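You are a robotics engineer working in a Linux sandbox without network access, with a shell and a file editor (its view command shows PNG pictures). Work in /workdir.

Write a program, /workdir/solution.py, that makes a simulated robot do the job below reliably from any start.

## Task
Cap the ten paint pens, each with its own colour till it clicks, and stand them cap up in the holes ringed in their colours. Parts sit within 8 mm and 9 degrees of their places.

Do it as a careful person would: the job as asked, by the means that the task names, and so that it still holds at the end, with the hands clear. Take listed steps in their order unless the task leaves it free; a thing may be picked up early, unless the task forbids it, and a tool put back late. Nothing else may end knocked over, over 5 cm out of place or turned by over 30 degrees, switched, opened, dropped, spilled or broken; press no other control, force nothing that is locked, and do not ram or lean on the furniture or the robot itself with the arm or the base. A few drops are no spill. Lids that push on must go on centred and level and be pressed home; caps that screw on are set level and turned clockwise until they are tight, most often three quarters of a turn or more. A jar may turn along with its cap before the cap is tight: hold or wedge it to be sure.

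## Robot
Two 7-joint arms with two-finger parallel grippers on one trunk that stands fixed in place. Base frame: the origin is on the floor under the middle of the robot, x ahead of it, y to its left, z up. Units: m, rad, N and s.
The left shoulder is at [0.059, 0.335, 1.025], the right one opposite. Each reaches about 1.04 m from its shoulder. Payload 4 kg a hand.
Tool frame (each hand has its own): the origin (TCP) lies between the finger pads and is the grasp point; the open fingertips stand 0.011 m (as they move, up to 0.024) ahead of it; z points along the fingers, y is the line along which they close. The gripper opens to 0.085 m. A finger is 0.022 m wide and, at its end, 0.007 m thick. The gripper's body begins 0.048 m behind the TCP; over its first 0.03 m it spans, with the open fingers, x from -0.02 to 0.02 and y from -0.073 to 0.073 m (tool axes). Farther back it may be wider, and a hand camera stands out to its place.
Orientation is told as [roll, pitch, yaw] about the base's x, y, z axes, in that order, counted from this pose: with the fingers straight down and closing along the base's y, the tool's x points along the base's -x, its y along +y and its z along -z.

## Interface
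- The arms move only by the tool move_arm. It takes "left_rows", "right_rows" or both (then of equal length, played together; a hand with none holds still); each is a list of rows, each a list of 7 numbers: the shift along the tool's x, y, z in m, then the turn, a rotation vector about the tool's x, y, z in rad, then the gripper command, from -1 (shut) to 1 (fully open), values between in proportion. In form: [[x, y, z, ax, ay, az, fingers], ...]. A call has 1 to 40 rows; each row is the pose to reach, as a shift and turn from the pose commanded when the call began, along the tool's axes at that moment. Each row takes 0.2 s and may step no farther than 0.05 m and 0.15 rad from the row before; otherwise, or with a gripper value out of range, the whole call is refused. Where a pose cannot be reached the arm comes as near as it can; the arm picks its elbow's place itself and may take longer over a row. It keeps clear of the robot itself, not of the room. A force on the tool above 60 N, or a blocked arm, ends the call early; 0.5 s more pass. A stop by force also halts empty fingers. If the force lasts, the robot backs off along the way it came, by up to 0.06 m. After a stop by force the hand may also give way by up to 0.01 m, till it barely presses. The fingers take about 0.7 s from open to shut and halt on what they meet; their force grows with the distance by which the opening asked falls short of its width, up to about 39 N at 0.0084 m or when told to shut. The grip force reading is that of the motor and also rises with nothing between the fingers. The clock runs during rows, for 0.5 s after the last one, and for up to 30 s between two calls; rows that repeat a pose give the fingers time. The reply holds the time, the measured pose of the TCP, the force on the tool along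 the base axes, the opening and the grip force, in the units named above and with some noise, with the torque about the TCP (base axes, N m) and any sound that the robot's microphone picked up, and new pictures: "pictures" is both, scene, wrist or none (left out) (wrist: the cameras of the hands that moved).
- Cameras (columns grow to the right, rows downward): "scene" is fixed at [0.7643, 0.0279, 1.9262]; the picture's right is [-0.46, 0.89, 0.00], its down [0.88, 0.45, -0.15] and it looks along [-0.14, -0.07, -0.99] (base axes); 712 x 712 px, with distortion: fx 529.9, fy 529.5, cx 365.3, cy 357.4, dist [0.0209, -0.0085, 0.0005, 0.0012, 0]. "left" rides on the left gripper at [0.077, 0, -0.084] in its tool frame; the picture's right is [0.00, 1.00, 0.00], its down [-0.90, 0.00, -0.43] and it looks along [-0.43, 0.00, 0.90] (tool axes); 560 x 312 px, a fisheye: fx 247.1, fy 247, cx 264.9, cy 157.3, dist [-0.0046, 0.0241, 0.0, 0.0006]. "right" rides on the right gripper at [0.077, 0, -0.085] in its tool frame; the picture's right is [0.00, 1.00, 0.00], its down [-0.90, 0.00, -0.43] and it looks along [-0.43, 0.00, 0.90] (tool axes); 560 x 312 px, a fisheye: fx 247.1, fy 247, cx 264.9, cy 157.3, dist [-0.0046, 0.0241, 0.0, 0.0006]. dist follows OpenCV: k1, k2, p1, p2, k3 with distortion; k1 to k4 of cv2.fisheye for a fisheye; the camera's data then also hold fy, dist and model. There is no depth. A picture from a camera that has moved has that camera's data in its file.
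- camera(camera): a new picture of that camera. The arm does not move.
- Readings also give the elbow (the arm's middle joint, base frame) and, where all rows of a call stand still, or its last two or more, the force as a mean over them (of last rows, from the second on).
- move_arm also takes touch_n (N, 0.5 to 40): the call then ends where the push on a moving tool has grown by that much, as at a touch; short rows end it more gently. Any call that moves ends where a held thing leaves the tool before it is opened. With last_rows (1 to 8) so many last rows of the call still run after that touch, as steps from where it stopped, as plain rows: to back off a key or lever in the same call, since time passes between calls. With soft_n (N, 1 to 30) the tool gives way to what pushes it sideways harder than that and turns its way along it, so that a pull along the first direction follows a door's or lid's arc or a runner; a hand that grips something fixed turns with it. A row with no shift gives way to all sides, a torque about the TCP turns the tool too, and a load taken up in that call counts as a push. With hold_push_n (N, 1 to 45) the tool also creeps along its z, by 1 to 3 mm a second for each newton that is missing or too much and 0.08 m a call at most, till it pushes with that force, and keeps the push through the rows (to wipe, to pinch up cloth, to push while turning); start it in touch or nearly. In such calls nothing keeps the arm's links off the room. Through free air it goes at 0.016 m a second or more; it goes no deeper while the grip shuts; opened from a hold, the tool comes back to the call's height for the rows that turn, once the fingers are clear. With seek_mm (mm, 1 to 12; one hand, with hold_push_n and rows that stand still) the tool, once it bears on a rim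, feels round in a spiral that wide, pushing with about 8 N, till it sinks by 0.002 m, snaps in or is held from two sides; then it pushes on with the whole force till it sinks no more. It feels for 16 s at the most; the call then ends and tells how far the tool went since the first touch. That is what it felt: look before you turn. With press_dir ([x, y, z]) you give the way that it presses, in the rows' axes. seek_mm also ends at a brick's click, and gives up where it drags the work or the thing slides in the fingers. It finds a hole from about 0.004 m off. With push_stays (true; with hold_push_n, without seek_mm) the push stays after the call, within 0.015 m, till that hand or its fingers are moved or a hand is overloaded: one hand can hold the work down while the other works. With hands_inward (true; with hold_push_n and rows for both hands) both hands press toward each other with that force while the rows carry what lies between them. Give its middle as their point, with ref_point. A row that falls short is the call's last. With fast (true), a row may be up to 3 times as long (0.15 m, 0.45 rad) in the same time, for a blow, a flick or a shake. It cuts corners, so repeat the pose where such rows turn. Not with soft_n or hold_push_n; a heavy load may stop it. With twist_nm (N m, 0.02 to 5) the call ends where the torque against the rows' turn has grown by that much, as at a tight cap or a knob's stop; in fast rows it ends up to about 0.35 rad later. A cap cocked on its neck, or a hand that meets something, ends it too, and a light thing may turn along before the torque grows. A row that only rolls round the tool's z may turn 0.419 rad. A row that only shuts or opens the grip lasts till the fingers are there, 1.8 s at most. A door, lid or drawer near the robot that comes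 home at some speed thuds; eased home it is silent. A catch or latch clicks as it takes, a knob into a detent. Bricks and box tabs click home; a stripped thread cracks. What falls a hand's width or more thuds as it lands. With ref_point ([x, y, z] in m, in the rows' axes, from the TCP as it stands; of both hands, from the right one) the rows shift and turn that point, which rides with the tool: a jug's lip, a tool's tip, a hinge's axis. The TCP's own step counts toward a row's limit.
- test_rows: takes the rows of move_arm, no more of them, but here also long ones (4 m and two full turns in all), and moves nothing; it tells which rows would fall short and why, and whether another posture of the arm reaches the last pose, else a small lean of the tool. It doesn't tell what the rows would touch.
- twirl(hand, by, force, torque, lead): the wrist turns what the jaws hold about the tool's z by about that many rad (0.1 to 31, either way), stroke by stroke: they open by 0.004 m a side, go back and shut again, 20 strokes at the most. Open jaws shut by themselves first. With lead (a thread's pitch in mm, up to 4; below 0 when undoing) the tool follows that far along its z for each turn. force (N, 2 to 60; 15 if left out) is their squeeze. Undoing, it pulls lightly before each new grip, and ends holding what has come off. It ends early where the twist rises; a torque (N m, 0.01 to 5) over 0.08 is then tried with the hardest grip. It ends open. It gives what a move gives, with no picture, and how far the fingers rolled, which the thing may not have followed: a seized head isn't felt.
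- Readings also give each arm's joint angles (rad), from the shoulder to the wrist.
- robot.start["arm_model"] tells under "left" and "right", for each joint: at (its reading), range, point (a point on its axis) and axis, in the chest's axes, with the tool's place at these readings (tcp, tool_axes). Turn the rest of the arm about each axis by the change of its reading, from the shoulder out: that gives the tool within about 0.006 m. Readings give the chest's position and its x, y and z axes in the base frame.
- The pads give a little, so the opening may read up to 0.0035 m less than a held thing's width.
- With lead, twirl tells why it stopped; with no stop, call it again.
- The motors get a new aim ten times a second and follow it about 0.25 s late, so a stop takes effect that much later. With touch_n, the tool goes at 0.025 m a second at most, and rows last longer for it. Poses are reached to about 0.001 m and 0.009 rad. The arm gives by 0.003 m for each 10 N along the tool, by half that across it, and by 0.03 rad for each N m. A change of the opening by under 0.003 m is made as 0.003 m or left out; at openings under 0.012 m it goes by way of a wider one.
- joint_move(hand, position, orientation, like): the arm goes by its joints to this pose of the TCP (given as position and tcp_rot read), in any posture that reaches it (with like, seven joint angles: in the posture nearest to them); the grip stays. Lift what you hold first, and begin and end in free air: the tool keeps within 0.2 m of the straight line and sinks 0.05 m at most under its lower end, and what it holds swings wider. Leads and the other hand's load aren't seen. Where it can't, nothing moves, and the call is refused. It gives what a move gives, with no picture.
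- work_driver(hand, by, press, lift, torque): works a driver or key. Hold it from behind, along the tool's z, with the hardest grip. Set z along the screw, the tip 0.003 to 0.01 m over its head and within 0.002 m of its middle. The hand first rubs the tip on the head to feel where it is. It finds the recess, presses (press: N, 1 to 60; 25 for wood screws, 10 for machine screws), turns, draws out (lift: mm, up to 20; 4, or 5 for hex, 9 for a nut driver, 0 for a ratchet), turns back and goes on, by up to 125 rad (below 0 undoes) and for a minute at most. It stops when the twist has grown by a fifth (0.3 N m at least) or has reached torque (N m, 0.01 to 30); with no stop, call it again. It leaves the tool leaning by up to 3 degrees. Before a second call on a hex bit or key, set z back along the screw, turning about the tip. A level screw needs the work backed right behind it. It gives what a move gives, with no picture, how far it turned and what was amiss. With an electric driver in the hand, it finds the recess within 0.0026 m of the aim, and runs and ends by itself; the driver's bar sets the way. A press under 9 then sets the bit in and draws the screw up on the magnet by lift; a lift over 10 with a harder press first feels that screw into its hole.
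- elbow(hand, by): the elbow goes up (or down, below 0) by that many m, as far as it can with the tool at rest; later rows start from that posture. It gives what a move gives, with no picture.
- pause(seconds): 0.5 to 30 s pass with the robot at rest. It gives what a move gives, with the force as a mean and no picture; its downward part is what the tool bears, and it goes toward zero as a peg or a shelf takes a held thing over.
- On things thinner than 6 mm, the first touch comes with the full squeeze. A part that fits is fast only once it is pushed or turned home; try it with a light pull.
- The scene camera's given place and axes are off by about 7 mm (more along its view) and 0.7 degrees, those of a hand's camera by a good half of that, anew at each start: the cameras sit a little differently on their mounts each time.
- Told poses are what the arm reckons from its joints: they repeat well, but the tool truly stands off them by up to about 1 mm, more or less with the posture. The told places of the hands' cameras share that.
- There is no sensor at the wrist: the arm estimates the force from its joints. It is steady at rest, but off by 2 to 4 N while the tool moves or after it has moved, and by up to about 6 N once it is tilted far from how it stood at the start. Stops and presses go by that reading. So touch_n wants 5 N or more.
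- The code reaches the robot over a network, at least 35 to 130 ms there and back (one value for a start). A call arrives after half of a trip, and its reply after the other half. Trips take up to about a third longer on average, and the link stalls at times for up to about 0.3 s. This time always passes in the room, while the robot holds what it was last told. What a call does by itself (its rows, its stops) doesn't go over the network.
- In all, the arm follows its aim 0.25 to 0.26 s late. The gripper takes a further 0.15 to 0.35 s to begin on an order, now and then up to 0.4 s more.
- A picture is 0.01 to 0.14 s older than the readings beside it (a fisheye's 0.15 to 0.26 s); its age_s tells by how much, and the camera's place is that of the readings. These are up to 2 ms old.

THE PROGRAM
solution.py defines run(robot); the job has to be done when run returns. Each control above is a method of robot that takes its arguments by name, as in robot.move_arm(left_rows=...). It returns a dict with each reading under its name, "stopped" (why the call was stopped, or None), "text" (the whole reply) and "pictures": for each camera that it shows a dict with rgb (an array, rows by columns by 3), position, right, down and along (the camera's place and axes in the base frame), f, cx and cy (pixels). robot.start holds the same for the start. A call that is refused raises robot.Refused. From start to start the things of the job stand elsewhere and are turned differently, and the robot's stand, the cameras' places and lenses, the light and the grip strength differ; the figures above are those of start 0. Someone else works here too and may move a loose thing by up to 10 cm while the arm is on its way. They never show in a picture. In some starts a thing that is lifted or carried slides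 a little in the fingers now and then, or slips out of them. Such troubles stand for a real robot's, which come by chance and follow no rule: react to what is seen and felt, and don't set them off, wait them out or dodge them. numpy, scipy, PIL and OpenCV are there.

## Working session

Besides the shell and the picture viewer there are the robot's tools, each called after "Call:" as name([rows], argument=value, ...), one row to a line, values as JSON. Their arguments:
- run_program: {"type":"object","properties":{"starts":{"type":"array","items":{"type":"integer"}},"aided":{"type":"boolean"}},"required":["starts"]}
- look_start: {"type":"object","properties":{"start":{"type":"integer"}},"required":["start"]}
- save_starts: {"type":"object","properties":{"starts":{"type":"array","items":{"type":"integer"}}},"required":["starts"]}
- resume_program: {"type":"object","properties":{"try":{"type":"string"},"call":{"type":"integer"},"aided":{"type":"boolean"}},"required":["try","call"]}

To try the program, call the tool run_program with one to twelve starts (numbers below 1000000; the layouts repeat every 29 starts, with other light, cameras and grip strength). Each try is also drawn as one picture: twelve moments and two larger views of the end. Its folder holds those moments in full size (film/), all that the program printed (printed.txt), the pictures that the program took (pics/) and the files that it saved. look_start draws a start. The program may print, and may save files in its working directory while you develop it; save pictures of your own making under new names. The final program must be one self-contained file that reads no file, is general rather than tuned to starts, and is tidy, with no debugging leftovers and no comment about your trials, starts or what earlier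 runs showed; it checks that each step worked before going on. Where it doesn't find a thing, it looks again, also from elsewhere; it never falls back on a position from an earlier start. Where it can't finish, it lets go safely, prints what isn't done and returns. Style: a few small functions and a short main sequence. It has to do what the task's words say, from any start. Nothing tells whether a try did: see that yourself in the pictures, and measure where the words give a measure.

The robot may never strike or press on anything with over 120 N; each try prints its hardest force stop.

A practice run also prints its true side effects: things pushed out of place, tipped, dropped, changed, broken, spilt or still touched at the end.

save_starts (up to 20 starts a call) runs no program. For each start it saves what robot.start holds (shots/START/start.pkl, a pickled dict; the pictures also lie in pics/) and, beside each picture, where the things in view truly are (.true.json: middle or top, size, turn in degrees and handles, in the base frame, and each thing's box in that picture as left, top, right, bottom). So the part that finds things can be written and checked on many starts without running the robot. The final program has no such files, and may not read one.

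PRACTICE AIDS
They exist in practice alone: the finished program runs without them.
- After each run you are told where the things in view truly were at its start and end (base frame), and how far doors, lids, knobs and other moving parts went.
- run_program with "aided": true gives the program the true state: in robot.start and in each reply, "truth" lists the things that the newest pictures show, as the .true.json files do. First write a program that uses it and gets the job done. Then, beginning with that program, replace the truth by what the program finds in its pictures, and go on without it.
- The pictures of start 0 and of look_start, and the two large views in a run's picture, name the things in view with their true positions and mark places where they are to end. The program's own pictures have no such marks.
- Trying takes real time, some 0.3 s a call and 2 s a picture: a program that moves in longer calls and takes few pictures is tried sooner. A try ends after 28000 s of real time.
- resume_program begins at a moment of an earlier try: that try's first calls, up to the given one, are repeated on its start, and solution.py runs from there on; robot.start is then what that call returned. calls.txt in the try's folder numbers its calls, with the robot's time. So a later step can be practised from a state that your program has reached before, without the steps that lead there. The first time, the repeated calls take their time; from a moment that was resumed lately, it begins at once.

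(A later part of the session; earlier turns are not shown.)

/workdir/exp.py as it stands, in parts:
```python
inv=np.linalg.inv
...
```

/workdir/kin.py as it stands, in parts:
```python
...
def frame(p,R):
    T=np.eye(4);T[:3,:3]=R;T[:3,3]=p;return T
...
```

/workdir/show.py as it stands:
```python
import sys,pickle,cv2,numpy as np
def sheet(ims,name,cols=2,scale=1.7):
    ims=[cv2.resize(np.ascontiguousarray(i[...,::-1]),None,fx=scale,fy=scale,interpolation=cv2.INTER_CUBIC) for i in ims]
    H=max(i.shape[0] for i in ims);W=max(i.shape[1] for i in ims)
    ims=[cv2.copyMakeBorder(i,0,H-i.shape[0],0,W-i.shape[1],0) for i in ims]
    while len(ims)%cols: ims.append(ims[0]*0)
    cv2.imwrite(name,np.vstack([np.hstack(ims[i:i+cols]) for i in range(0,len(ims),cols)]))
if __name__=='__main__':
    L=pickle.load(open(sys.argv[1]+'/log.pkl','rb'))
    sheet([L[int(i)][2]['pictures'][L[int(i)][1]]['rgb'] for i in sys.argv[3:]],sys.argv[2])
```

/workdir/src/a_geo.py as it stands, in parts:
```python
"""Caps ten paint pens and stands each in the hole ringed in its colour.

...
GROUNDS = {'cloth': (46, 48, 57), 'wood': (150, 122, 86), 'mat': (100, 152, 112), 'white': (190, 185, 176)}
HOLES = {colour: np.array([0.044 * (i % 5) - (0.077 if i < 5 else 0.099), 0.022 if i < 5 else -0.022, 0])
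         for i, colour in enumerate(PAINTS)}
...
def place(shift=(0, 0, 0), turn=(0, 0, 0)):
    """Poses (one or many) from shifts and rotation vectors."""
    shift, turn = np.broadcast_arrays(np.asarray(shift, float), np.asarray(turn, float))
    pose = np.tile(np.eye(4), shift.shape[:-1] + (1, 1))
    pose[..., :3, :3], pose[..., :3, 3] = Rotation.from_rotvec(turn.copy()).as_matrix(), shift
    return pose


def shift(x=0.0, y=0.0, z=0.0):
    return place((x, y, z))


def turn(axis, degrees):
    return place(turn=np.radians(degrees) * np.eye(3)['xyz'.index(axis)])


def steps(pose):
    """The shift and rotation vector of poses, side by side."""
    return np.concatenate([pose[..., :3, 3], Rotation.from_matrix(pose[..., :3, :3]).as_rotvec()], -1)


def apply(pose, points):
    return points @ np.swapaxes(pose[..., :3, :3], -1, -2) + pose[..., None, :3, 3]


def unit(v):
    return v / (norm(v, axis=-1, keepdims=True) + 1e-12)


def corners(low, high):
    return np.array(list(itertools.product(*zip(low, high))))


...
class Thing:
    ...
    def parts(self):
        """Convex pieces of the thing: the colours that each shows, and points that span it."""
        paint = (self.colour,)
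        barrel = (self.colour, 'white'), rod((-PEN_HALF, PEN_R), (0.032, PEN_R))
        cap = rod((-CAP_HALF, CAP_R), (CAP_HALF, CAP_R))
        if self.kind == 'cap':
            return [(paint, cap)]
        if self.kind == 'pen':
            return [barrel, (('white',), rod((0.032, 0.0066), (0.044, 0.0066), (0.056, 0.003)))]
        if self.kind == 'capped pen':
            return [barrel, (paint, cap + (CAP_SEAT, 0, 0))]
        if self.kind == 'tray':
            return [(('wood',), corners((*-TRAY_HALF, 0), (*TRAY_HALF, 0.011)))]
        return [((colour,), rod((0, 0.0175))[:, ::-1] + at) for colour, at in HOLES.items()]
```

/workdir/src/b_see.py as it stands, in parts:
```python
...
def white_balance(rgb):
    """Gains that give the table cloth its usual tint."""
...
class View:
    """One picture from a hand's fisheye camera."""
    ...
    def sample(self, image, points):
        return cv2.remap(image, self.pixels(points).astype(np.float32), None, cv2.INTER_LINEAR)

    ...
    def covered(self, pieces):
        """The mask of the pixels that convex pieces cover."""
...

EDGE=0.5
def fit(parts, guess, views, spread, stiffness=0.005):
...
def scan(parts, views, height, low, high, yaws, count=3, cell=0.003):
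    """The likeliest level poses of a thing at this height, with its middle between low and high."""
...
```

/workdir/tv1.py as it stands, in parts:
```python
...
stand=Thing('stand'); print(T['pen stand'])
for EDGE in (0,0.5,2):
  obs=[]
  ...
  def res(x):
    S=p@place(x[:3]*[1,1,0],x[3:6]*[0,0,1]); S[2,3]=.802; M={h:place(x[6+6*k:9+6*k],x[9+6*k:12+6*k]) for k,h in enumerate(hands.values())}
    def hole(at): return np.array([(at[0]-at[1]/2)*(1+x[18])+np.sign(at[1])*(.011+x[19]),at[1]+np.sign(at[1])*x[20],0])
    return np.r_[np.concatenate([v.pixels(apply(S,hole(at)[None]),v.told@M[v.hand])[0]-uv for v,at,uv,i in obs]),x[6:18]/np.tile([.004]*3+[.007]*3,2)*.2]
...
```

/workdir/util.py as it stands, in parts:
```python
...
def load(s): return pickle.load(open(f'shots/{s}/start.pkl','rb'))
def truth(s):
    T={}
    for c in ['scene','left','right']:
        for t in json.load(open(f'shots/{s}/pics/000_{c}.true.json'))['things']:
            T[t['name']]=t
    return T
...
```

```bash
cd /workdir; sed -i 's/np.array(\[0.044 \* (i % 5) - (0.077 if i < 5 else 0.099), 0.022 if i < 5 else -0.022, 0\])/np.array([0.046 * (i % 5) - (0.0805 if i < 5 else 0.1035), 0.023 if i < 5 else -0.023, 0])/; s/rod((0, 0.0175))/rod((0, 0.0183))/' src/a_geo.py; sed -i 's/\.011+x\[19\]/.0115+x[19]/; s/44\*(1/46*(1/; s/11+r.x/11.5+r.x/; s/22+r.x/23+r.x/; s/for EDGE in (0,0.5,2)/for EDGE in (0,1,3,10)/' tv1.py; python3 tv1.py | cut -c1-260 | grep -v "^\[(\|^    \[("; cat > tk.py <<'E'
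exec(open('src/a_geo.py').read())
import pickle,glob
np.set_printoptions(suppress=True,precision=2,linewidth=170)
seen=set()
for f in sorted(glob.glob('runs/*/log.pkl')):
  for l in pickle.load(open(f,'rb')):
    r=l[3]
    for h,s in(('left',1),('right',-1)):
        k=tuple(np.round(r[h+'_joint angles'],1))
        if k in seen: continue
        seen.add(k)
        R=Rotation.from_euler('xyz',r[h+'_tcp_rot']).as_matrix()@np.diag([-1.,1,-1]); p=np.array(r[h+'_position'])
        W=p-.3095*R[:,2]-[.059,.335*s,1.025]; out=unit(W*[1,1,0]); z=R[:,2]
        x0=out-(z@out)/(1-z[2])*(z+[0,0,-1]); tau=np.arctan2(np.cross(x0,R[:,0])@z,x0@R[:,0])*s
        d=norm(W); pitch=np.arcsin(W[2]/d)-np.arccos(np.clip((d*d+.3144**2-.421**2)/(2*d*.3144),-1,1)); f_=out*np.cos(pitch)+[0,0,np.sin(pitch)]
        print(h[0],p,z,'d %.2f tau %.2f bend %.2f'%(d,tau,np.arccos(f_@z)),np.array(r[h+'_joint angles'])[2:])
E
python3 tk.py
```

```text
{'name': 'pen stand', 'centre': [0.726, -0.175, 0.781], 'size': [0.256, 0.094, 0.042], 'yaw': -179.0, 'tilt': 0, 'foot_top_z': [0.76, 0.802], 'box': [395, 216, 443, 271]}
0 [ 723.89 -176.63  805.33    0.53   -0.15 -178.88] 0.92 9 0.72 0.21 0.20
1 [ 726.57 -177.31  801.31    0.22   -0.2  -179.3 ] 0.42 2 0.69 0.20 0.19
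2 [ 729.23 -173.88  805.61    0.69    0.03 -178.94] 0.98 10 0.69 0.22 0.23
3 [ 724.2  -175.5   802.74    0.45   -0.32 -179.07] 0.91 10 0.68 0.19 0.22
4 [ 727.22 -170.09  803.46    0.09    0.14 -179.01] 0.97 7 0.67 0.20 0.16
5 [ 726.27 -173.81  803.93    0.07   -0.1  -178.8 ] 0.92 8 0.67 0.21 0.19
6 [ 727.66 -175.25  802.63    0.18    0.08 -179.49] 0.55 8 0.67 0.17 0.16
7 [ 725.04 -169.98  803.61    0.2     0.11 -179.18] 0.8 8 0.66 0.18 0.18
EDGE 0 rms 0.33987496634509834 [ 726.52 -174.82  801.89    0.36    0.42 -179.  ]
[ 2.21 -0.91  4.82 -2.44  4.23  1.48  0.03  1.61  3.57  9.33  6.    4.79]
   free: rms 0.31092300714867455 [ 726.37 -174.89  854.94   -1.46    1.33 -179.11] [ 1.35 -1.23  5.94 -2.89  7.22  2.32  1.02  1.42  4.55  9.11  2.45  4.27] 45.805938449812544 11.209063537284045 22.94825770345161
EDGE 1 rms 0.29294179064192466 [ 726.46 -174.86  801.92    0.4    -0.52 -178.99]
[ 2.11 -0.58  5.2  -0.95  4.54  1.43  0.    1.54  3.69  9.06  6.    4.91]
   free: rms 0.23305997274294657 [ 726.45 -175.08  861.72    5.75    4.25 -179.05] [ 1.15 -0.65  6.62 -0.3   7.92  2.26  1.03  0.95  4.57  7.42  2.42  4.57] 45.81708881383252 11.088751342090925 22.987671238927433
EDGE 3 rms 0.3004879611191583 [ 726.45 -174.9   801.86    0.44   -0.91 -178.95]
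[ 2.21 -0.3   5.28  0.09  4.12  1.64  0.02  1.8   3.76  9.75  6.04  4.97]
   free: rms 0.27921985284160866 [ 726.65 -175.16  830.35   -3.09    7.93 -179.02] [ 0.81 -0.6   7.26  0.28  9.    2.47  1.41  0.14  4.6   4.26  1.32  5.12] 45.81215334987625 10.986372905932045 22.93468283968486
EDGE 10 rms 0.31405410095846503 [ 726.42 -174.86  801.88    0.48   -1.06 -178.94]
[ 2.42 -0.6   5.16 -1.18  3.41  1.8   0.11  1.88  3.85  9.94  5.53  5.  ]
   free: rms 0.3385121604315931 [ 726.82 -175.27  831.58    8.9     3.35 -179.08] [ 0.6  -0.88  7.59 -0.66  9.78  2.52  1.8  -0.78  4.72  0.87 -0.18  5.54] 45.81489921379512 10.911258970881082 22.91492096002439
l [0.67 0.25 0.92] [-0. -0. -1.] d 0.65 tau 3.01 bend 1.33 [-0.67  0.97  0.52  1.4   2.73]
r [ 0.67 -0.3   0.92] [-0.  0. -1.] d 0.65 tau 3.08 bend 1.31 [-0.64  0.99  0.5   1.38  2.81]
l [0.66 0.38 0.85] [-0. -0. -1.] d 0.62 tau -3.06 bend 1.11 [-0.66  1.15  0.56  1.2   2.88]
r [ 0.66 -0.38  0.85] [-0. -0. -1.] d 0.62 tau -3.06 bend 1.12 [-0.63  1.14  0.54  1.2   2.9 ]
l [0.57 0.4  0.82] [ 0.  0. -1.] d 0.53 tau -3.01 bend 0.84 [-0.66  1.55  0.59  0.95  2.81]
r [ 0.61 -0.45  0.82] [ 0.01 -0.   -1.  ] d 0.57 tau 2.62 bend 0.93 [-0.46  1.38  0.42  0.98  2.33]
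l [0.66 0.36 0.86] [-0. -0. -1.] d 0.62 tau 1.61 bend 1.14 [-0.29  1.14  0.25  1.16  1.46]
r [ 0.69 -0.03  0.9 ] [ 0.17  0.   -0.99] d 0.68 tau 2.66 bend 1.22 [-0.57  0.81  0.6   1.29  2.42]
l [0.66 0.36 0.85] [ 0.39 -0.09 -0.92] d 0.50 tau 0.52 bend 0.42 [-0.13  1.68 -0.13  0.41  0.65]
r [ 0.69 -0.03  0.87] [-0.06 -0.05 -1.  ] d 0.74 tau 1.62 bend 1.86 [-0.36  0.02  0.38  1.85  1.63]
l [0.6  0.12 0.95] [ 0.  0. -1.] d 0.63 tau -0.20 bend 1.30 [ 0.12  1.13 -0.07  1.3  -0.14]
r [ 0.6  -0.12  0.95] [ 0. -0. -1.] d 0.63 tau -0.21 bend 1.30 [-0.11  1.13  0.08  1.3  -0.26]
l [0.6  0.1  0.93] [ 0.  0. -1.] d 0.63 tau -0.41 bend 1.27 [ 0.15  1.13 -0.11  1.26 -0.33]
r [ 0.6  -0.12  0.95] [-0.    0.98 -0.17] d 0.55 tau 1.74 bend 1.54 [-1.33  1.44 -0.07  0.88  1.72]
l [0.6  0.1  0.93] [ 0. -0. -1.] d 0.63 tau 1.16 bend 1.27 [-0.23  1.12  0.16  1.27  1.07]
l [0.58 0.01 0.98] [ 0.29 -0.71 -0.64] d 0.47 tau -0.05 bend 0.70 [-0.31  1.78 -1.15  0.57  0.87]
r [ 0.68 -0.02  1.04] [ 0.3   0.71 -0.64] d 0.58 tau -3.14 bend 0.87 [ 0.38  1.36 -1.23  1.03 -2.47]
r [ 0.66 -0.02  1.03] [ 0.3   0.71 -0.64] d 0.55 tau 3.13 bend 0.83 [ 0.36  1.47 -1.25  0.99 -2.4 ]
l [0.57 0.01 0.98] [ 0.29 -0.71 -0.64] d 0.46 tau -0.06 bend 0.69 [-0.33  1.81 -1.18  0.55  0.91]
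r [ 0.63 -0.02  1.01] [ 0.31  0.7  -0.64] d 0.52 tau 3.12 bend 0.77 [ 0.34  1.6  -1.29  0.93 -2.31]
l [ 0.69 -0.07  0.96] [ 0.19 -0.54 -0.82] d 0.65 tau 2.92 bend 0.91 [-0.82  1.    0.32  0.86  2.72]
r [ 0.69 -0.28  0.96] [ 0.2   0.54 -0.82] d 0.61 tau -2.78 bend 1.16 [-0.33  1.2  -0.42  1.09 -2.65]
l [ 0.68 -0.05  0.94] [ 0.23 -0.63 -0.75] d 0.60 tau 1.23 bend 0.78 [-0.55  1.22 -0.22  0.64  1.38]
r [ 0.68 -0.29  0.94] [ 0.22  0.63 -0.74] d 0.59 tau 1.85 bend 1.17 [-1.45  1.24  0.65  1.09  1.3 ]
l [ 0.69 -0.08  0.96] [ 0.19 -0.5  -0.85] d 0.66 tau -0.60 bend 0.99 [ 0.01  0.93 -0.49  0.98 -0.39]
r [ 0.69 -0.27  0.96] [ 0.18  0.5  -0.85] d 0.62 tau -0.02 bend 1.17 [-0.96  1.15  0.24  1.08 -0.3 ]
l [0.66 0.23 0.97] [ 0.34  0.   -0.94] d 0.56 tau -0.22 bend 0.82 [ 0.26  1.46 -0.1   0.82 -0.11]
r [ 0.67 -0.41  0.97] [ 0.34  0.   -0.94] d 0.56 tau 0.15 bend 0.82 [-0.78  1.42  0.57  0.91 -0.27]
l [0.75 0.28 0.84] [ 0.42 -0.   -0.91] d 0.57 tau -0.08 bend 0.51 [ 0.16  1.38 -0.18  0.51  0.06]
r [ 0.76 -0.47  0.84] [ 0.42 -0.   -0.91] d 0.60 tau 0.23 bend 0.58 [-0.67  1.23  0.72  0.69 -0.22]
l [0.63 0.27 0.85] [ 0.  0. -1.] d 0.59 tau 0.40 bend 1.06 [ 0.04  1.28 -0.02  1.06  0.43]
r [ 0.64 -0.45  0.85] [ 0. -0. -1.] d 0.61 tau 0.71 bend 1.10 [-0.81  1.17  0.7   1.24  0.3 ]
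```

```bash
cd /workdir; cat > src/c_hand.py <<'E'

# ---------------------------------------------------------------- the arms

class Setback(Exception):
    """A step did not work out; what is known of the things is up to date, so it can be tried anew."""


def fingertip(width):
    return 0.0245 - 0.0135 * (width / 0.085) ** 2


def hand_boxes(width, inner=None):
    """Boxes (low, high) that make up the +y half of a hand; inner takes in what the pads sweep as they shut."""
    gap, tip = width / 2, fingertip(width)
    return np.array([[(-0.011, inner or gap, tip - 0.010), (0.011, gap + 0.007, tip)],
                     [(-0.011, inner or gap, tip - 0.042), (0.011, gap + 0.013, tip - 0.007)],
                     [(-0.018, gap, -0.048), (0.018, gap + 0.034, tip - 0.042)],
                     [(-0.020, -0.020, -0.100), (0.020, max(0.065, gap + 0.03), -0.045)],
                     [(-0.056, -0.020, -0.140), (0.040, 0.040, -0.080)],
                     [(0.040, -0.017, -0.125), (0.099, 0.018, -0.080)],
                     [(-0.080, -0.020, -0.330), (0.046, 0.046, -0.140)]])


def clearance(poses, boxes, balls):
    """For each tool pose, the least gap between the boxes, mirrored in y, and balls given as x, y, z, radius."""
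    local = apply(inv(poses), balls[:, :3]).astype(np.float32)
    x, y, z = local[..., 0], np.abs(local[..., 1]), local[..., 2]
    least = np.full(len(poses), 1.0)
    for low, high in boxes.astype(np.float32):
        dx, dy, dz = (np.maximum(a - v, v - b) for a, b, v in zip(low, high, (x, y, z)))
        gaps = np.sqrt(dx.clip(0) ** 2 + dy.clip(0) ** 2 + dz.clip(0) ** 2) + np.maximum(np.maximum(dx, dy), dz).clip(max=0)
        least = np.minimum(least, (gaps - balls[:, 3]).min(1, initial=1.0))
    return least


def box_corners(boxes):
    return [corners(*box) * (1, side, 1) for box in boxes for side in (1, -1)]


def over(value, limit, scale):
    return (np.maximum(value - limit, 0) / scale) ** 2


def aim(target, distance, heading=0, tilt=0, twist=0):
    """A tool pose that points at target, tilted from straight down toward heading, the camera on the far side."""
    return place(target) @ turn('z', heading) @ turn('y', -tilt) @ turn('x', 180) @ turn('z', twist) @ shift(z=-distance)


class Hand:
    """One arm with its gripper and camera. hold is the pose of its load in the tool frame."""

    def __init__(self, name, start):
        self.name, self.side = name, 1 if name == 'left' else -1
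        self.shoulder = start['chest position'] + np.array(start['arm_model'][name]['point'][1]) @ start['chest axes']
        self.gain = white_balance(start['pictures'][name]['rgb'])
        self.park = aim((0.64, 0.42 * self.side, SAFE_Z), 0, tilt=15)
        self.mount, self.opening, self.load, self.hold = np.eye(4), 0.03, None, None
        self.read(start)

    def read(self, reply):
        self.pose = place(reply[self.name + '_position'], Rotation.from_euler('xyz', reply[self.name + '_tcp_rot']).as_rotvec())
        self.pose = self.pose @ turn('y', 180)
        self.width, self.last_joint = reply[self.name + '_grip_width'], reply[self.name + '_joint angles'][6]
        if self.load:
            self.load.pose = self.pose @ self.hold

    def posture(self, poses):
        """The stretch from shoulder to wrist, the wrist's bend and about the last joint's angle."""
        x, z = poses[..., :3, 0], poses[..., :3, 2]
        wrist = poses[..., :3, 3] - WRIST * z - self.shoulder
        stretch, outward = norm(wrist, axis=-1), unit(wrist * (1, 1, 0))
        at_wrist = np.arccos(((stretch ** 2 + FOREARM ** 2 - UPPER_ARM ** 2) / (2 * stretch * FOREARM)).clip(-1, 1))
        slope = np.arcsin(wrist[..., 2] / stretch) - at_wrist
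        ahead = (z * outward).sum(-1)
        bend = np.arccos((ahead * np.cos(slope) + z[..., 2] * np.sin(slope)).clip(-1, 1))
        level = outward - (ahead / (1.001 - z[..., 2]))[..., None] * (z - (0, 0, 1))
        roll = np.arctan2((np.cross(level, x) * z).sum(-1), (level * x).sum(-1)) - 0.8 * np.cross(outward, z)[..., 2]
        return stretch, bend, (roll * self.side + np.pi) % (2 * np.pi) - np.pi

    def strain(self, poses):
        """0 for easy poses, about 2 at the edge of the arm's range and far more beyond it."""
        stretch, bend, roll = self.posture(poses)
        return (over(stretch, 0.66, 0.05) + over(stretch, 0.72, 0.003) + over(-stretch, -0.38, 0.05)
                + over(bend, 1.5, 0.3) + over(bend, 1.85, 0.03) + over(-bend, -0.35, 0.4)
                + over(np.abs(roll), 1.2, 1.2) + over(np.abs(roll), 2.6, 0.08))

    def raised(self, pose):
        """The pose lifted over all that stands on the table, and drawn in where it would be out of reach."""
        pose = shift(z=max(0, SAFE_Z - pose[2, 3])) @ pose
        wrist = pose[:3, 3] - WRIST * pose[:3, 2] - self.shoulder
        excess = norm(wrist[:2]) - np.sqrt(max(0.71 ** 2 - wrist[2] ** 2, 0))
        return place(-max(excess, 0) * unit(wrist * (1, 1, 0))) @ pose

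    def path(self, goals):
        """Poses a row apart through the goals, rolling the way that keeps the last joint in its range."""
        poses, last_joint = [self.pose], self.last_joint
        for goal in goals:
            start, change = poses[-1], inv(poses[-1]) @ goal
            swing = unit(np.cross((0, 0, 1), change[:3, 2])) * np.arccos(change[2, 2].clip(-1, 1))
            twist = steps(place(turn=-swing) @ change)[5]
            if abs(twist) + norm(swing) > 0.3:
                wanted = (self.posture(goal)[2] - last_joint) * self.side
                twist += 2 * np.pi * np.round((wanted - twist) / (2 * np.pi))
            last_joint += twist * self.side
            count = int(max(norm(change[:3, 3]) / 0.048, np.hypot(norm(swing), twist) / 0.145)) + 1
            part = np.arange(1, count + 1)[:, None] / count
            if norm(change[:3, 3]) + abs(twist) + norm(swing) > 1e-6:
                poses += list(start @ place(part * change[:3, 3], part * swing) @ place(turn=part * (0, 0, twist)))
        return np.array(poses[1:] or poses)

    def pieces(self):
        return [apply(self.pose, points) for points in box_corners(hand_boxes(self.width))]

E
sed -i 's/^TRAY_HALF, STAND_HALF.*/&\nUPPER_ARM, FOREARM, WRIST = 0.421, 0.314, 0.310\nSAFE_Z = 1.05/' src/a_geo.py; sed -i 's/^EDGE=0.5/EDGE=1/' src/b_see.py
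cat > tv2.py <<'E'
exec(open('src/a_geo.py').read()+open('src/b_see.py').read()+open('src/c_hand.py').read())
import pickle,time,util,sys
from show import sheet
np.set_printoptions(suppress=True,precision=2,linewidth=170)
st=util.load(25); print([k for k in st if 'chest' in k], st['chest position'])
print(np.array([[*white_balance(util.load(s)['pictures'][c]['rgb'])[[0,2]]] for s in range(29) for c in('left','right')]).T)
print(set(tuple(util.load(s)['chest position']) for s in range(29)))
L=pickle.load(open('runs/008_start25/log.pkl','rb')); T=util.truth(25)
pic=lambda i:L[i][2]['pictures'][L[i][1]]
hands={h:Hand(h,st) for h in('left','right')}
hands['left'].mount=place(np.array([2.11,-.58,5.2])/1e3,np.array([-.95,4.54,1.43])/1e3)
hands['right'].mount=place(np.array([0,1.54,3.69])/1e3,np.array([9.06,6,4.91])/1e3)
ims=[]
for i in (0,1,9,12):
    for h in hands.values(): h.read(L[i][3])
    v=View(pic(i),hands[L[i][1]]); m=v.covered(hands['left'].pieces()+hands['right'].pieces())
    im=(pic(i)['rgb']*1.5).clip(0,255).astype(np.uint8); cv2.drawContours(im,cv2.findContours(((1-m)*v.open).astype(np.uint8),cv2.RETR_LIST,1)[0],-1,(255,0,0),1); ims.append(im)
sheet(ims,'v/a.png')
E
python3 tv2.py
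```

```text
['chest position', 'chest axes'] [-0.0, -0.0002, 1.0248]
[[0.98 0.95 0.95 0.96 0.94 0.94 0.97 0.98 0.96 0.96 0.99 0.96 0.94 0.97 0.95 0.91 0.97 0.97 0.94 1.   0.92 0.96 0.9  0.94 1.   0.92 0.93 0.93 0.98 0.98 0.97 0.96 0.96
  0.97 0.94 1.   0.97 0.98 0.97 0.94 1.02 0.94 0.98 0.96 0.97 0.95 0.95 0.96 0.94 0.96 0.95 0.96 0.93 0.9  0.99 0.91 0.98 0.97]
 [1.03 1.05 1.04 1.03 1.08 1.07 1.03 1.03 1.02 1.03 1.02 1.04 1.07 1.04 1.05 1.09 1.03 1.02 1.06 1.01 1.1  1.05 1.11 1.07 1.   1.09 1.07 1.07 1.02 1.01 1.04 1.04 1.06
  1.04 1.06 1.   1.03 1.02 1.05 1.07 0.99 1.06 1.03 1.05 1.03 1.04 1.05 1.03 1.05 1.03 1.07 1.04 1.07 1.12 1.   1.08 1.02 1.04]]
{(0.0002, -0.0, 1.0248), (0.0, 0.0001, 1.0249), (0.0001, 0.0001, 1.0247), (0.0, -0.0001, 1.0247), (0.0, -0.0002, 1.0249), (0.0001, 0.0, 1.0248), (0.0, 0.0, 1.0246), (0.0, 0.0001, 1.0248), (-0.0, -0.0002, 1.0248), (0.0, 0.0002, 1.0247), (0.0, -0.0001, 1.025), (-0.0, 0.0001, 1.0247), (-0.0001, -0.0, 1.0248), (0.0001, 0.0001, 1.0249), (-0.0001, 0.0001, 1.0247), (-0.0, -0.0, 1.0248), (-0.0001, 0.0002, 1.0249), (0.0001, 0.0, 1.0245), (-0.0001, -0.0, 1.0247), (-0.0, 0.0002, 1.0249)}
```

View /workdir/v/a.png

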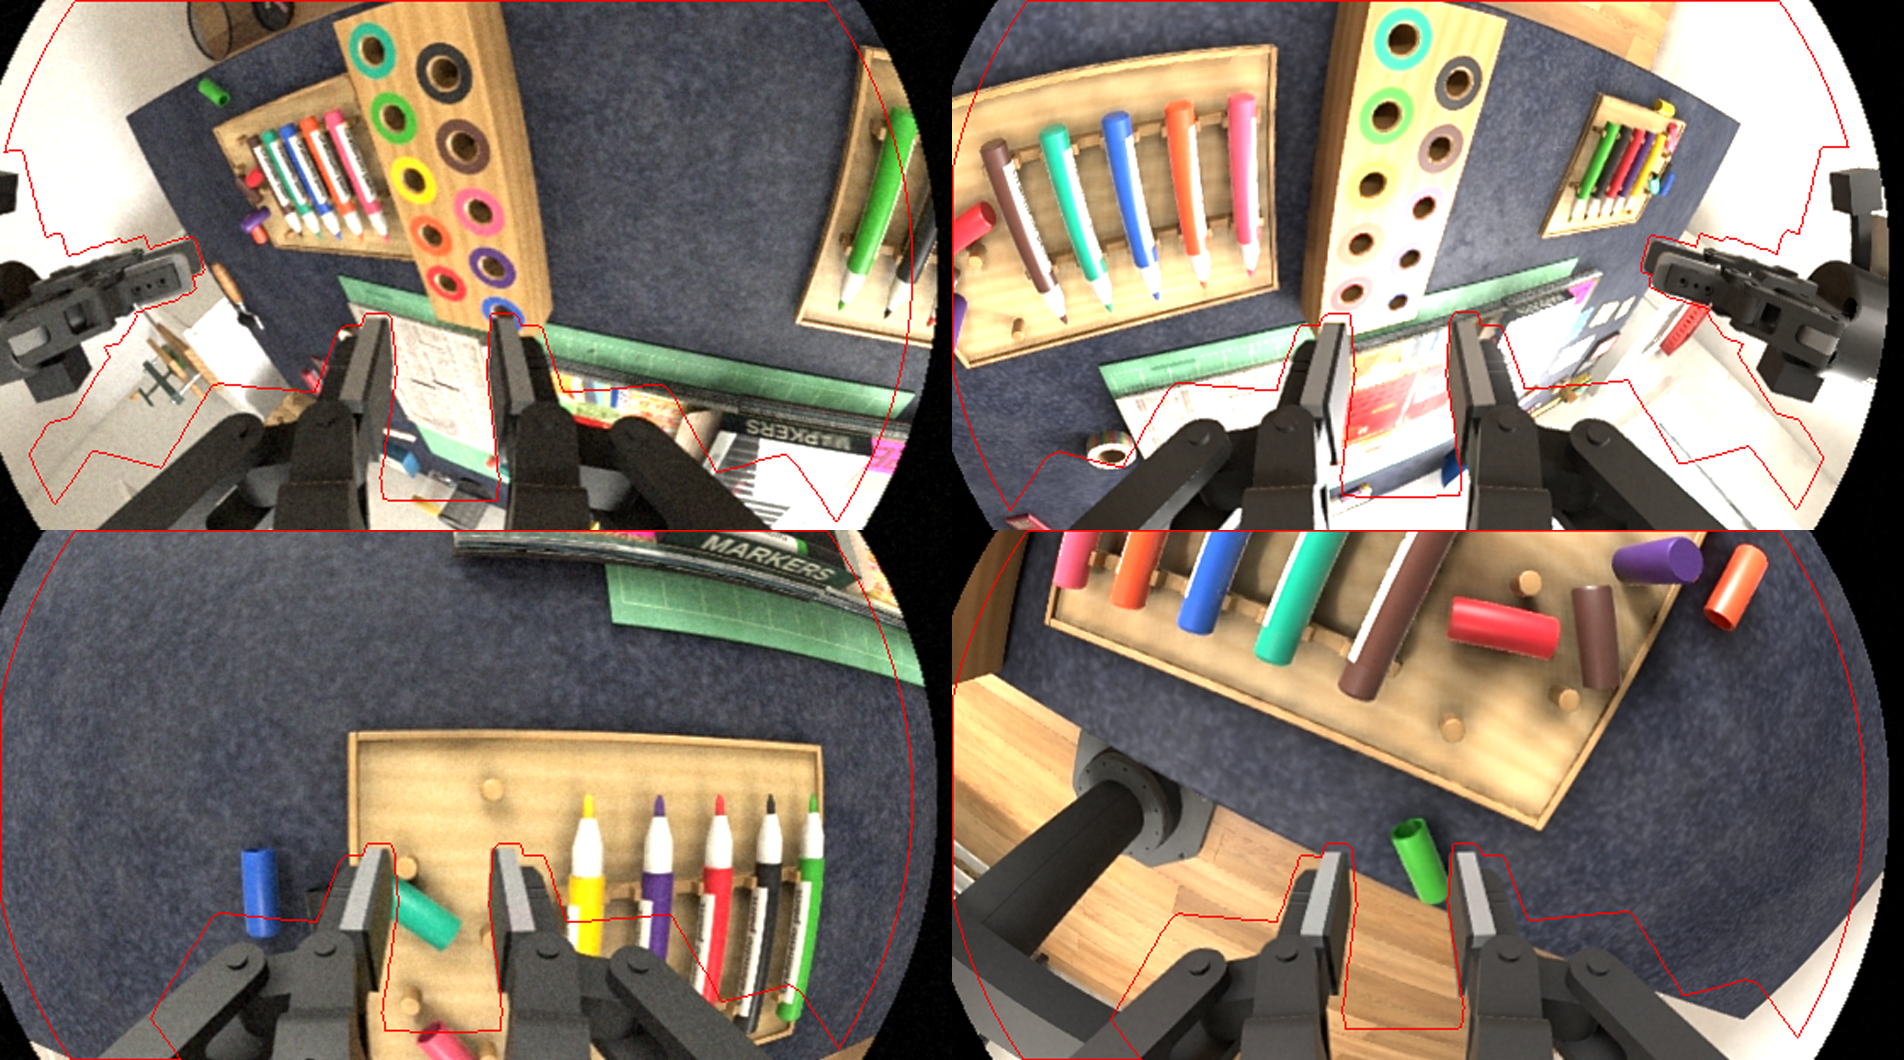

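```bash
cd /workdir; cat > tv3.py <<'E'
exec(open('tv2.py').read().split('ims=[]')[0].replace('print(','(lambda *a:0)('))
hands['left'].mount=place(np.array([1.15,-.65,6.62])/1e3,np.array([-.3,7.92,2.26])/1e3)
hands['right'].mount=place(np.array([1.03,.95,4.57])/1e3,np.array([7.42,2.42,4.57])/1e3)
def view(i):
    for h in hands.values(): h.read(L[i][3])
    v=View(pic(i),hands[L[i][1]]); v.open*=1-v.covered(hands['left'].pieces()+hands['right'].pieces()); return v
show=lambda p:np.r_[p[:3,3]*1e3,np.degrees(np.arctan2(p[1,0],p[0,0])),np.degrees(np.arcsin(p[2,0]))]
ims=[]
for side,ids in ((1,(6,9,11)),(-1,(7,10,12))):
    V=[view(i) for i in ids]; tray=Thing('tray')
    g=scan(tray.parts(),V[:1],.76,(.5,.1 if side>0 else -.5),(.85,.5 if side>0 else -.1),np.arange(-20,21,4),1)[0]
    for v in V+[V]:
        p,m=fit(tray.parts(),g,v if type(v)==list else [v],(.003,.003,0,0,0,.02)); print('tray',show(p),m)
    for c in PAINTS:
        for kind,z,yaws in(('paint pen',.781,np.arange(0,360,10)),('pen cap',.771,np.arange(0,180,15))):
            t=Thing(kind[-3:],c); g=scan(t.parts(),V[:1],z,p[:2,3]-[.15,.2],p[:2,3]+[.15,.2],yaws,3)
            R=[fit(t.parts(),k,V,(.003,.003,.004,0,.02,.08)) for k in g]; q,m=max(R,key=lambda r:r[1])
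            if m>.4: print(c,kind,show(q),np.array([r[1] for r in R]),show(inv(p)@q)[:2],[T[c+' '+kind][k] for k in('centre','yaw')] if c+' '+kind in T else '')
    for v,z in zip(V[1:],(.781,.781)):
        X,Y=np.meshgrid(np.arange(.1,-.1,-.0003),np.arange(.14,-.14,-.0003),indexing='ij')
        im=v.sample(v.picture['rgb'],apply(p,np.dstack([X,Y,X*0+z-.76]))).copy()
        for x in np.arange(-.09,.1,.03):
            for y in np.arange(-.12,.14,.03): cv2.drawMarker(im,(int((.14-y)/.0003),int((.1-x)/.0003)),(255,0,0),0,7)
        ims.append(im)
sheet(ims,'v/a.png',scale=1)
E
python3 tv3.py
```

```text
tray [724.61 192.61 760.     0.08   0.  ] 0.7693186
tray [728.1  198.59 760.     0.19  -0.  ] 0.75534207
tray [723.96 190.69 760.    -0.01   0.  ] 0.690435
tray [724.32 197.68 760.    -0.28  -0.  ] 0.5997349
red paint pen [723.38 155.98 778.35   0.09   0.14] [0.87 0.59 0.55] [ -0.73 -41.7 ] [[0.723, 0.155, 0.781], -90.0]
red pen cap [678.91 151.68 770.05  -1.84  -0.21] [0.62 0.7  0.62] [-45.18 -46.22] [[0.725, -0.449, 0.774], -159.0]
orange paint pen [723.3  122.   781.32   0.65  -1.21] [0.46 0.46 0.32] [ -0.64 -75.68] [[0.731, -0.308, 0.781], -85.0]
yellow paint pen [722.58 224.66 779.64   0.31  -0.28] [0.86 0.52 0.57] [-1.87 26.97] [[0.723, 0.223, 0.781], -90.0]
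yellow pen cap [630.04 225.69 774.17  90.04  -0.44] [1.   0.84 0.83] [-94.42  27.54] [[0.626, 0.225, 0.768], -1.0]
green paint pen [724.    87.23 779.17  -0.03  -0.04] [0.93 0.66 0.6 ] [   0.22 -110.45] [[0.723, 0.087, 0.781], -90.0]
green pen cap [678.26  82.43 774.95 175.65   1.73] [0.65 0.68 0.53] [ -45.49 -115.47] [[0.618, -0.479, 0.768], -39.0]
teal paint pen [723.3  121.96 781.31   0.56  -1.33] [0.46 0.37 0.33] [ -0.65 -75.72] [[0.737, -0.375, 0.781], -85.0]
teal pen cap [738.95 297.94 771.41  52.59  -0.51] [0.92 0.84 0.6 ] [ 14.13 100.32] [[0.738, 0.297, 0.774], 144.0]
blue paint pen [723.26 121.87 781.08   0.58  -1.2 ] [0.46 0.37 0.33] [ -0.69 -75.81] [[0.734, -0.341, 0.781], -85.0]
blue pen cap [742.98 370.32 767.43  -0.36  -0.18] [0.99 0.3  0.99] [ 17.81 172.73] 
purple paint pen [723.65 190.21 777.95   0.12   0.7 ] [0.89 0.67 0.54] [-0.63 -7.47] [[0.723, 0.189, 0.781], -90.0]
purple pen cap [730.71 188.35 773.92  -0.09  -0.17] [0.75 0.69 0.41] [ 6.44 -9.3 ] 
pink paint pen [723.26 121.91 781.22   0.58  -1.27] [0.46 0.38 0.33] [ -0.69 -75.77] [[0.729, -0.274, 0.781], -85.0]
pink pen cap [661.01 280.1  772.16  34.9    2.05] [0.97 0.89 0.97] [-63.71  82.1 ] 
brown paint pen [722.82 122.53 781.47   0.29  -1.28] [0.45 0.32 0.34] [ -1.12 -75.16] [[0.74, -0.409, 0.781], -85.0]
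black paint pen [723.74 121.36 778.44   0.52   0.73] [0.89 0.64 0.57] [ -0.2  -76.32] [[0.723, 0.121, 0.781], -90.0]
black pen cap [725.14 333.91 770.73   0.16  -0.1 ] [0.68 0.53 0.55] [  0.15 136.23] 
tray [ 738.84 -383.38  760.      4.67   -0.  ] 0.658808
tray [ 741.67 -383.44  760.      4.78   -0.  ] 0.767138
tray [ 737.09 -383.86  760.      4.66   -0.  ] 0.8503379
tray [ 737.73 -383.47  760.      4.37   -0.  ] 0.5885704
red paint pen [ 739.   -407.31  779.02    4.43    0.2 ] [0.44 0.28 0.32] [ -0.54 -23.87] [[0.723, 0.155, 0.781], -90.0]
red pen cap [ 725.16 -448.92  773.27  111.93   -0.17] [0.88 0.54 0.5 ] [-17.52 -64.3 ] [[0.725, -0.449, 0.774], -159.0]
orange paint pen [ 730.1  -305.67  778.43    4.69    0.65] [0.9  0.66 0.43] [-1.67 78.15] [[0.731, -0.308, 0.781], -85.0]
orange pen cap [ 740.17 -305.37  778.53    5.49   -0.21] [0.87 0.83 0.75] [ 8.39 77.68] [[0.813, -0.534, 0.768], 91.0]
yellow paint pen [ 739.16 -407.31  779.08    4.47    0.01] [0.44 0.26 0.3 ] [ -0.38 -23.88] [[0.723, 0.223, 0.781], -90.0]
green paint pen [ 739.62 -407.18  779.11    4.44   -0.27] [0.43 0.28 0.27] [  0.08 -23.79] [[0.723, 0.087, 0.781], -90.0]
teal paint pen [ 736.48 -373.52  777.64    4.84    0.52] [0.9  0.55 0.57] [-0.48 10.01] [[0.737, -0.375, 0.781], -85.0]
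teal pen cap [ 745.64 -373.44  779.11    6.1    -0.06] [0.9  0.86 0.79] [8.66 9.39] [[0.738, 0.297, 0.774], 144.0]
blue paint pen [ 732.68 -339.45  777.86    4.63    1.02] [0.89 0.62 0.42] [-1.68 44.27] [[0.734, -0.341, 0.781], -85.0]
blue pen cap [ 689.72 -342.44  774.03    3.61    0.34] [0.92 0.85 0.79] [-44.74  44.56] 
purple paint pen [ 742.61 -407.09  775.17    5.47   -0.18] [0.41 0.29 0.33] [  3.07 -23.93] [[0.723, 0.189, 0.781], -90.0]
pink paint pen [ 728.2  -271.68  779.22    4.69    0.18] [0.77 0.54 0.44] [ -0.98 112.19] [[0.729, -0.274, 0.781], -85.0]
pink pen cap [ 737.89 -270.84  778.41    5.08   -0.27] [0.65 0.68 0.58] [  8.74 112.29] 
brown paint pen [ 739.3  -408.1   778.48    5.36    0.37] [0.87 0.64 0.55] [ -0.3  -24.68] [[0.74, -0.409, 0.781], -85.0]
brown pen cap [ 744.16 -483.23  774.64   41.72   -0.25] [0.94 0.66 0.71] [ -1.19 -99.96] 
black paint pen [ 740.09 -407.08  778.99    4.35   -0.51] [0.41 0.26 0.27] [  0.56 -23.72] [[0.723, 0.121, 0.781], -90.0]
```

View /workdir/v/a.png

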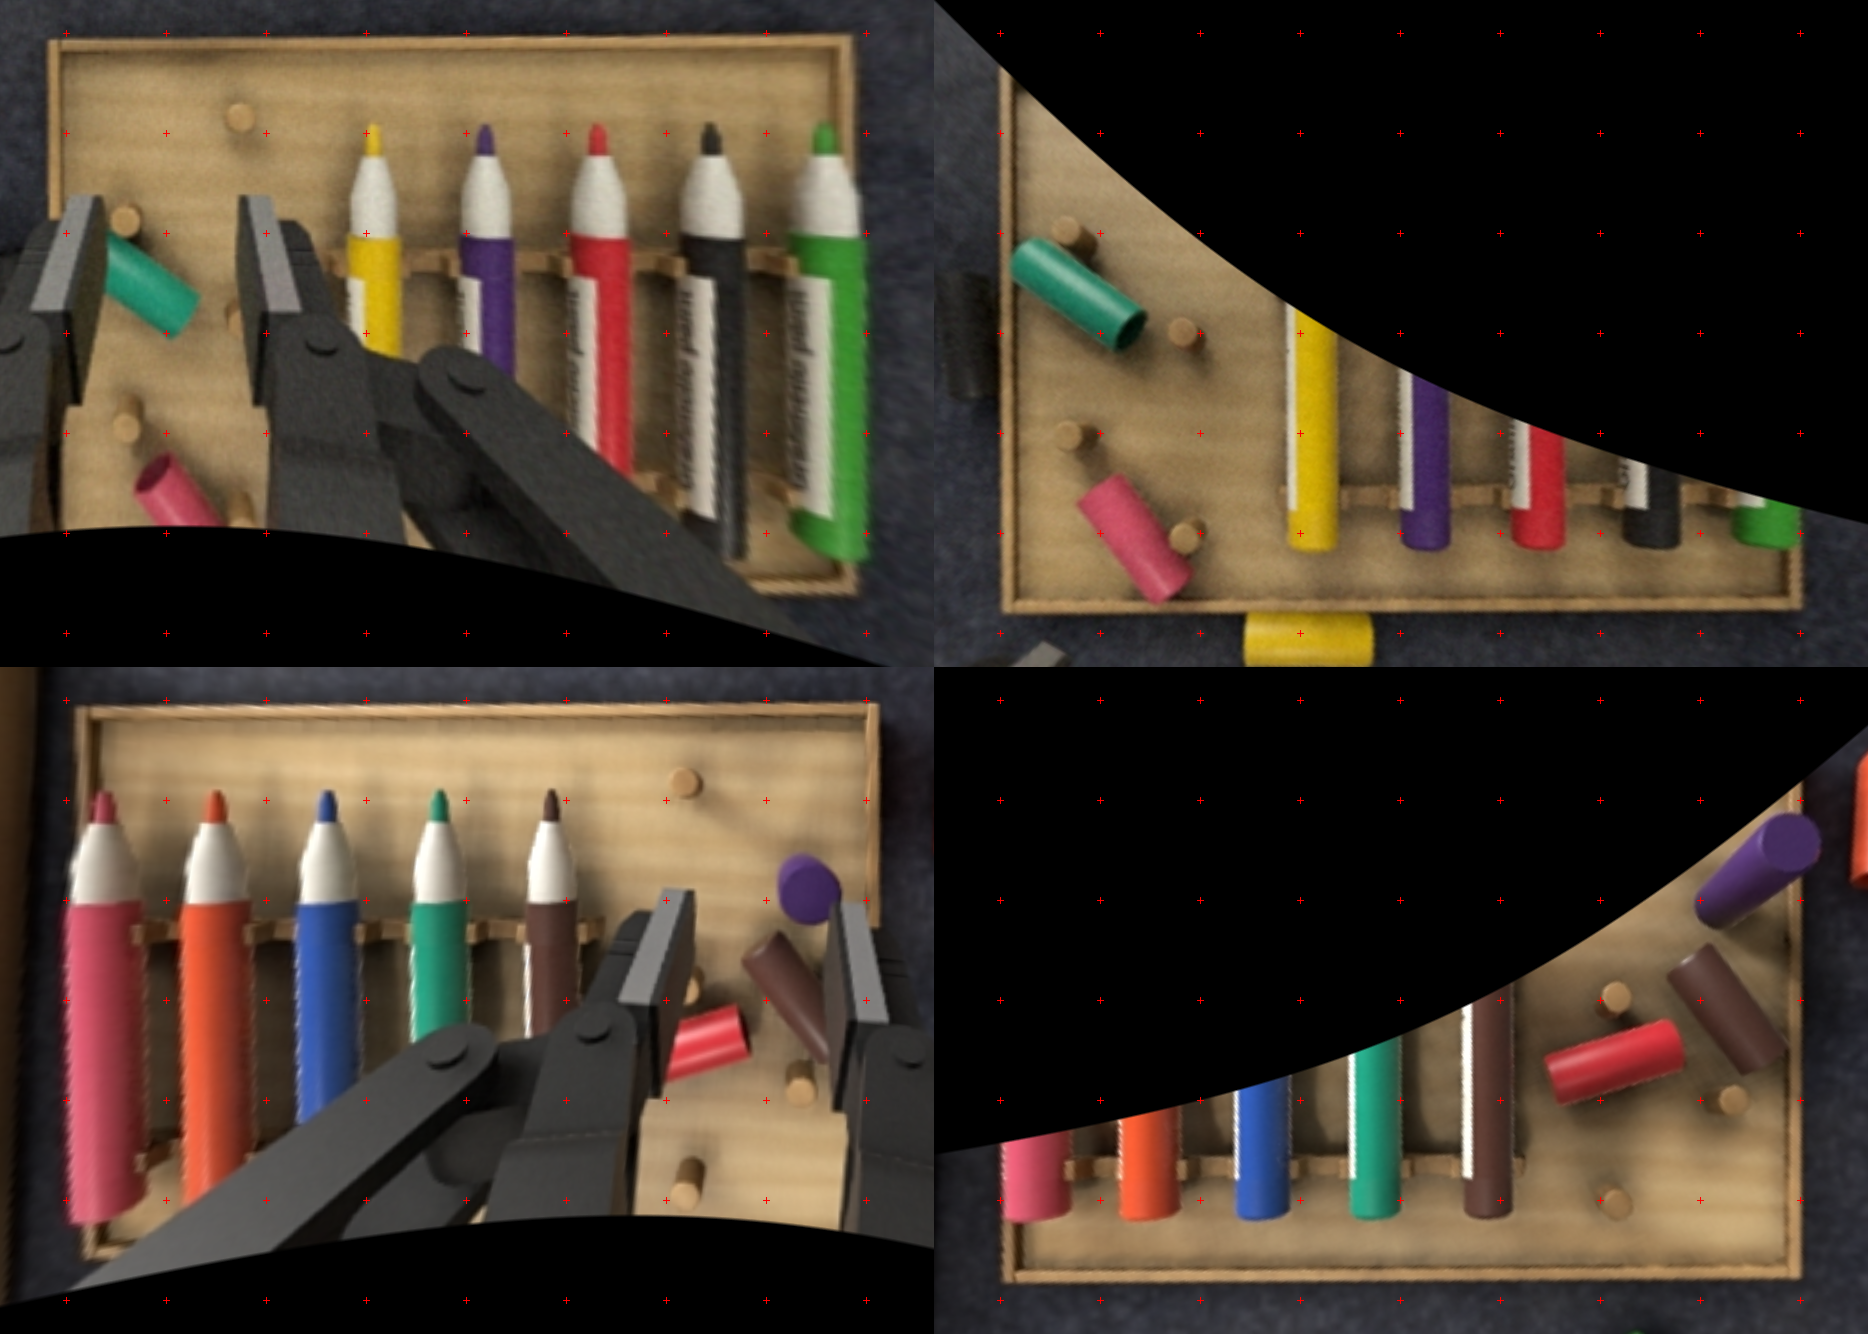

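```bash
cd /workdir; cat > tv4.py <<'E'
exec(open('tv3.py').read().split('ims=[]')[0])
hands['left'].mount=place(np.array([2.11,-.58,5.2])/1e3,np.array([-.95,4.54,1.43])/1e3)
hands['right'].mount=place(np.array([0,1.54,3.69])/1e3,np.array([9.06,6,4.91])/1e3)
ims=[]
for side,ids,mid in ((1,(6,9,11),'red'),(-1,(7,10,12),'blue')):
    V=[view(i) for i in ids]; t=T[mid+' paint pen']; p=place([*t['centre'][:2],.76])@turn('z',t['yaw']+90)
    for c in PAINTS:
        t=T[c+' paint pen']
        if t['centre'][1]*side>0:
            q,m=fit(Thing('pen',c).parts(),place(t['centre'])@turn('z',t['yaw']+90),V,(.003,.003,.004,0,.02,.03),.002); print(c,(q[:3,3]-t['centre'])*1e3,m)
    for z in (.766,.769,.772):
      for v in V:
        o=[]
        for ax,sg,rg,at in((0,1,(.07,.1),(.08,.12)),(0,-1,(.07,.1),(.08,.1)),(1,side,(.14,.18),(.05,.07)),(1,side,(.14,.18),(-.06,-.04)),(1,-side,(.075,.1),(.068,.075)),(1,-side,(.075,.1),(-.075,-.068))):
            a=np.arange(*rg,.0001)*sg; b=np.linspace(*at,20)*(side if ax==0 else 1); A,B=np.meshgrid(a,b)
            P=np.dstack([A,B,A*0+z-.76] if ax==0 else [B,A,A*0+z-.76]); P=apply(p,P)
            pr=v.sample(v.rgb[...,0]-v.rgb[...,2],P).mean(0); ok=v.sample(v.open,P).min()>.9
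            d=np.diff(cv2.blur(pr[None],(9,1))[0]); o.append(abs(a[d.argmin()])*1e3 if ok else np.nan)
        print(z,np.array(o))
    for z in (.776,):
        X,Y=np.meshgrid(np.arange(.09,-.09,-.0003),np.arange(-.1,.17,.0003)*side,indexing='ij')
        for v in V:
            im=v.sample(v.picture['rgb'],apply(p,np.dstack([X,Y,X*0+.781-.76]))).copy()
            for x,y in((0,.106),(.062,.106),(-.062,.106),(.031,.139),(-.031,.139)): cv2.circle(im,(int((y+.1)/.0003),int((.09-x)/.0003)),15,(255,0,0),1)
            for x in(-.052,-.046,.018,.024): cv2.line(im,(0,int((.09-x)/.0003)),(620,int((.09-x)/.0003)),(0,255,255))
            ims.append(im)
sheet([ims[i] for i in(0,3,1,4,2,5)],'v/a.png',scale=.9)
E
python3 tv4.py
```

```text
Traceback (most recent call last):
  File "/workdir/tv4.py", line 1, in <module>
    exec(open('tv3.py').read().split('ims=[]')[0])
    ~~~~^^^^^^^^^^^^^^^^^^^^^^^^^^^^^^^^^^^^^^^^^^
  File "<string>", line 1
    exec(open('tv2.py').read().split('
                                     ^
SyntaxError: unterminated string literal (detected at line 1)
```

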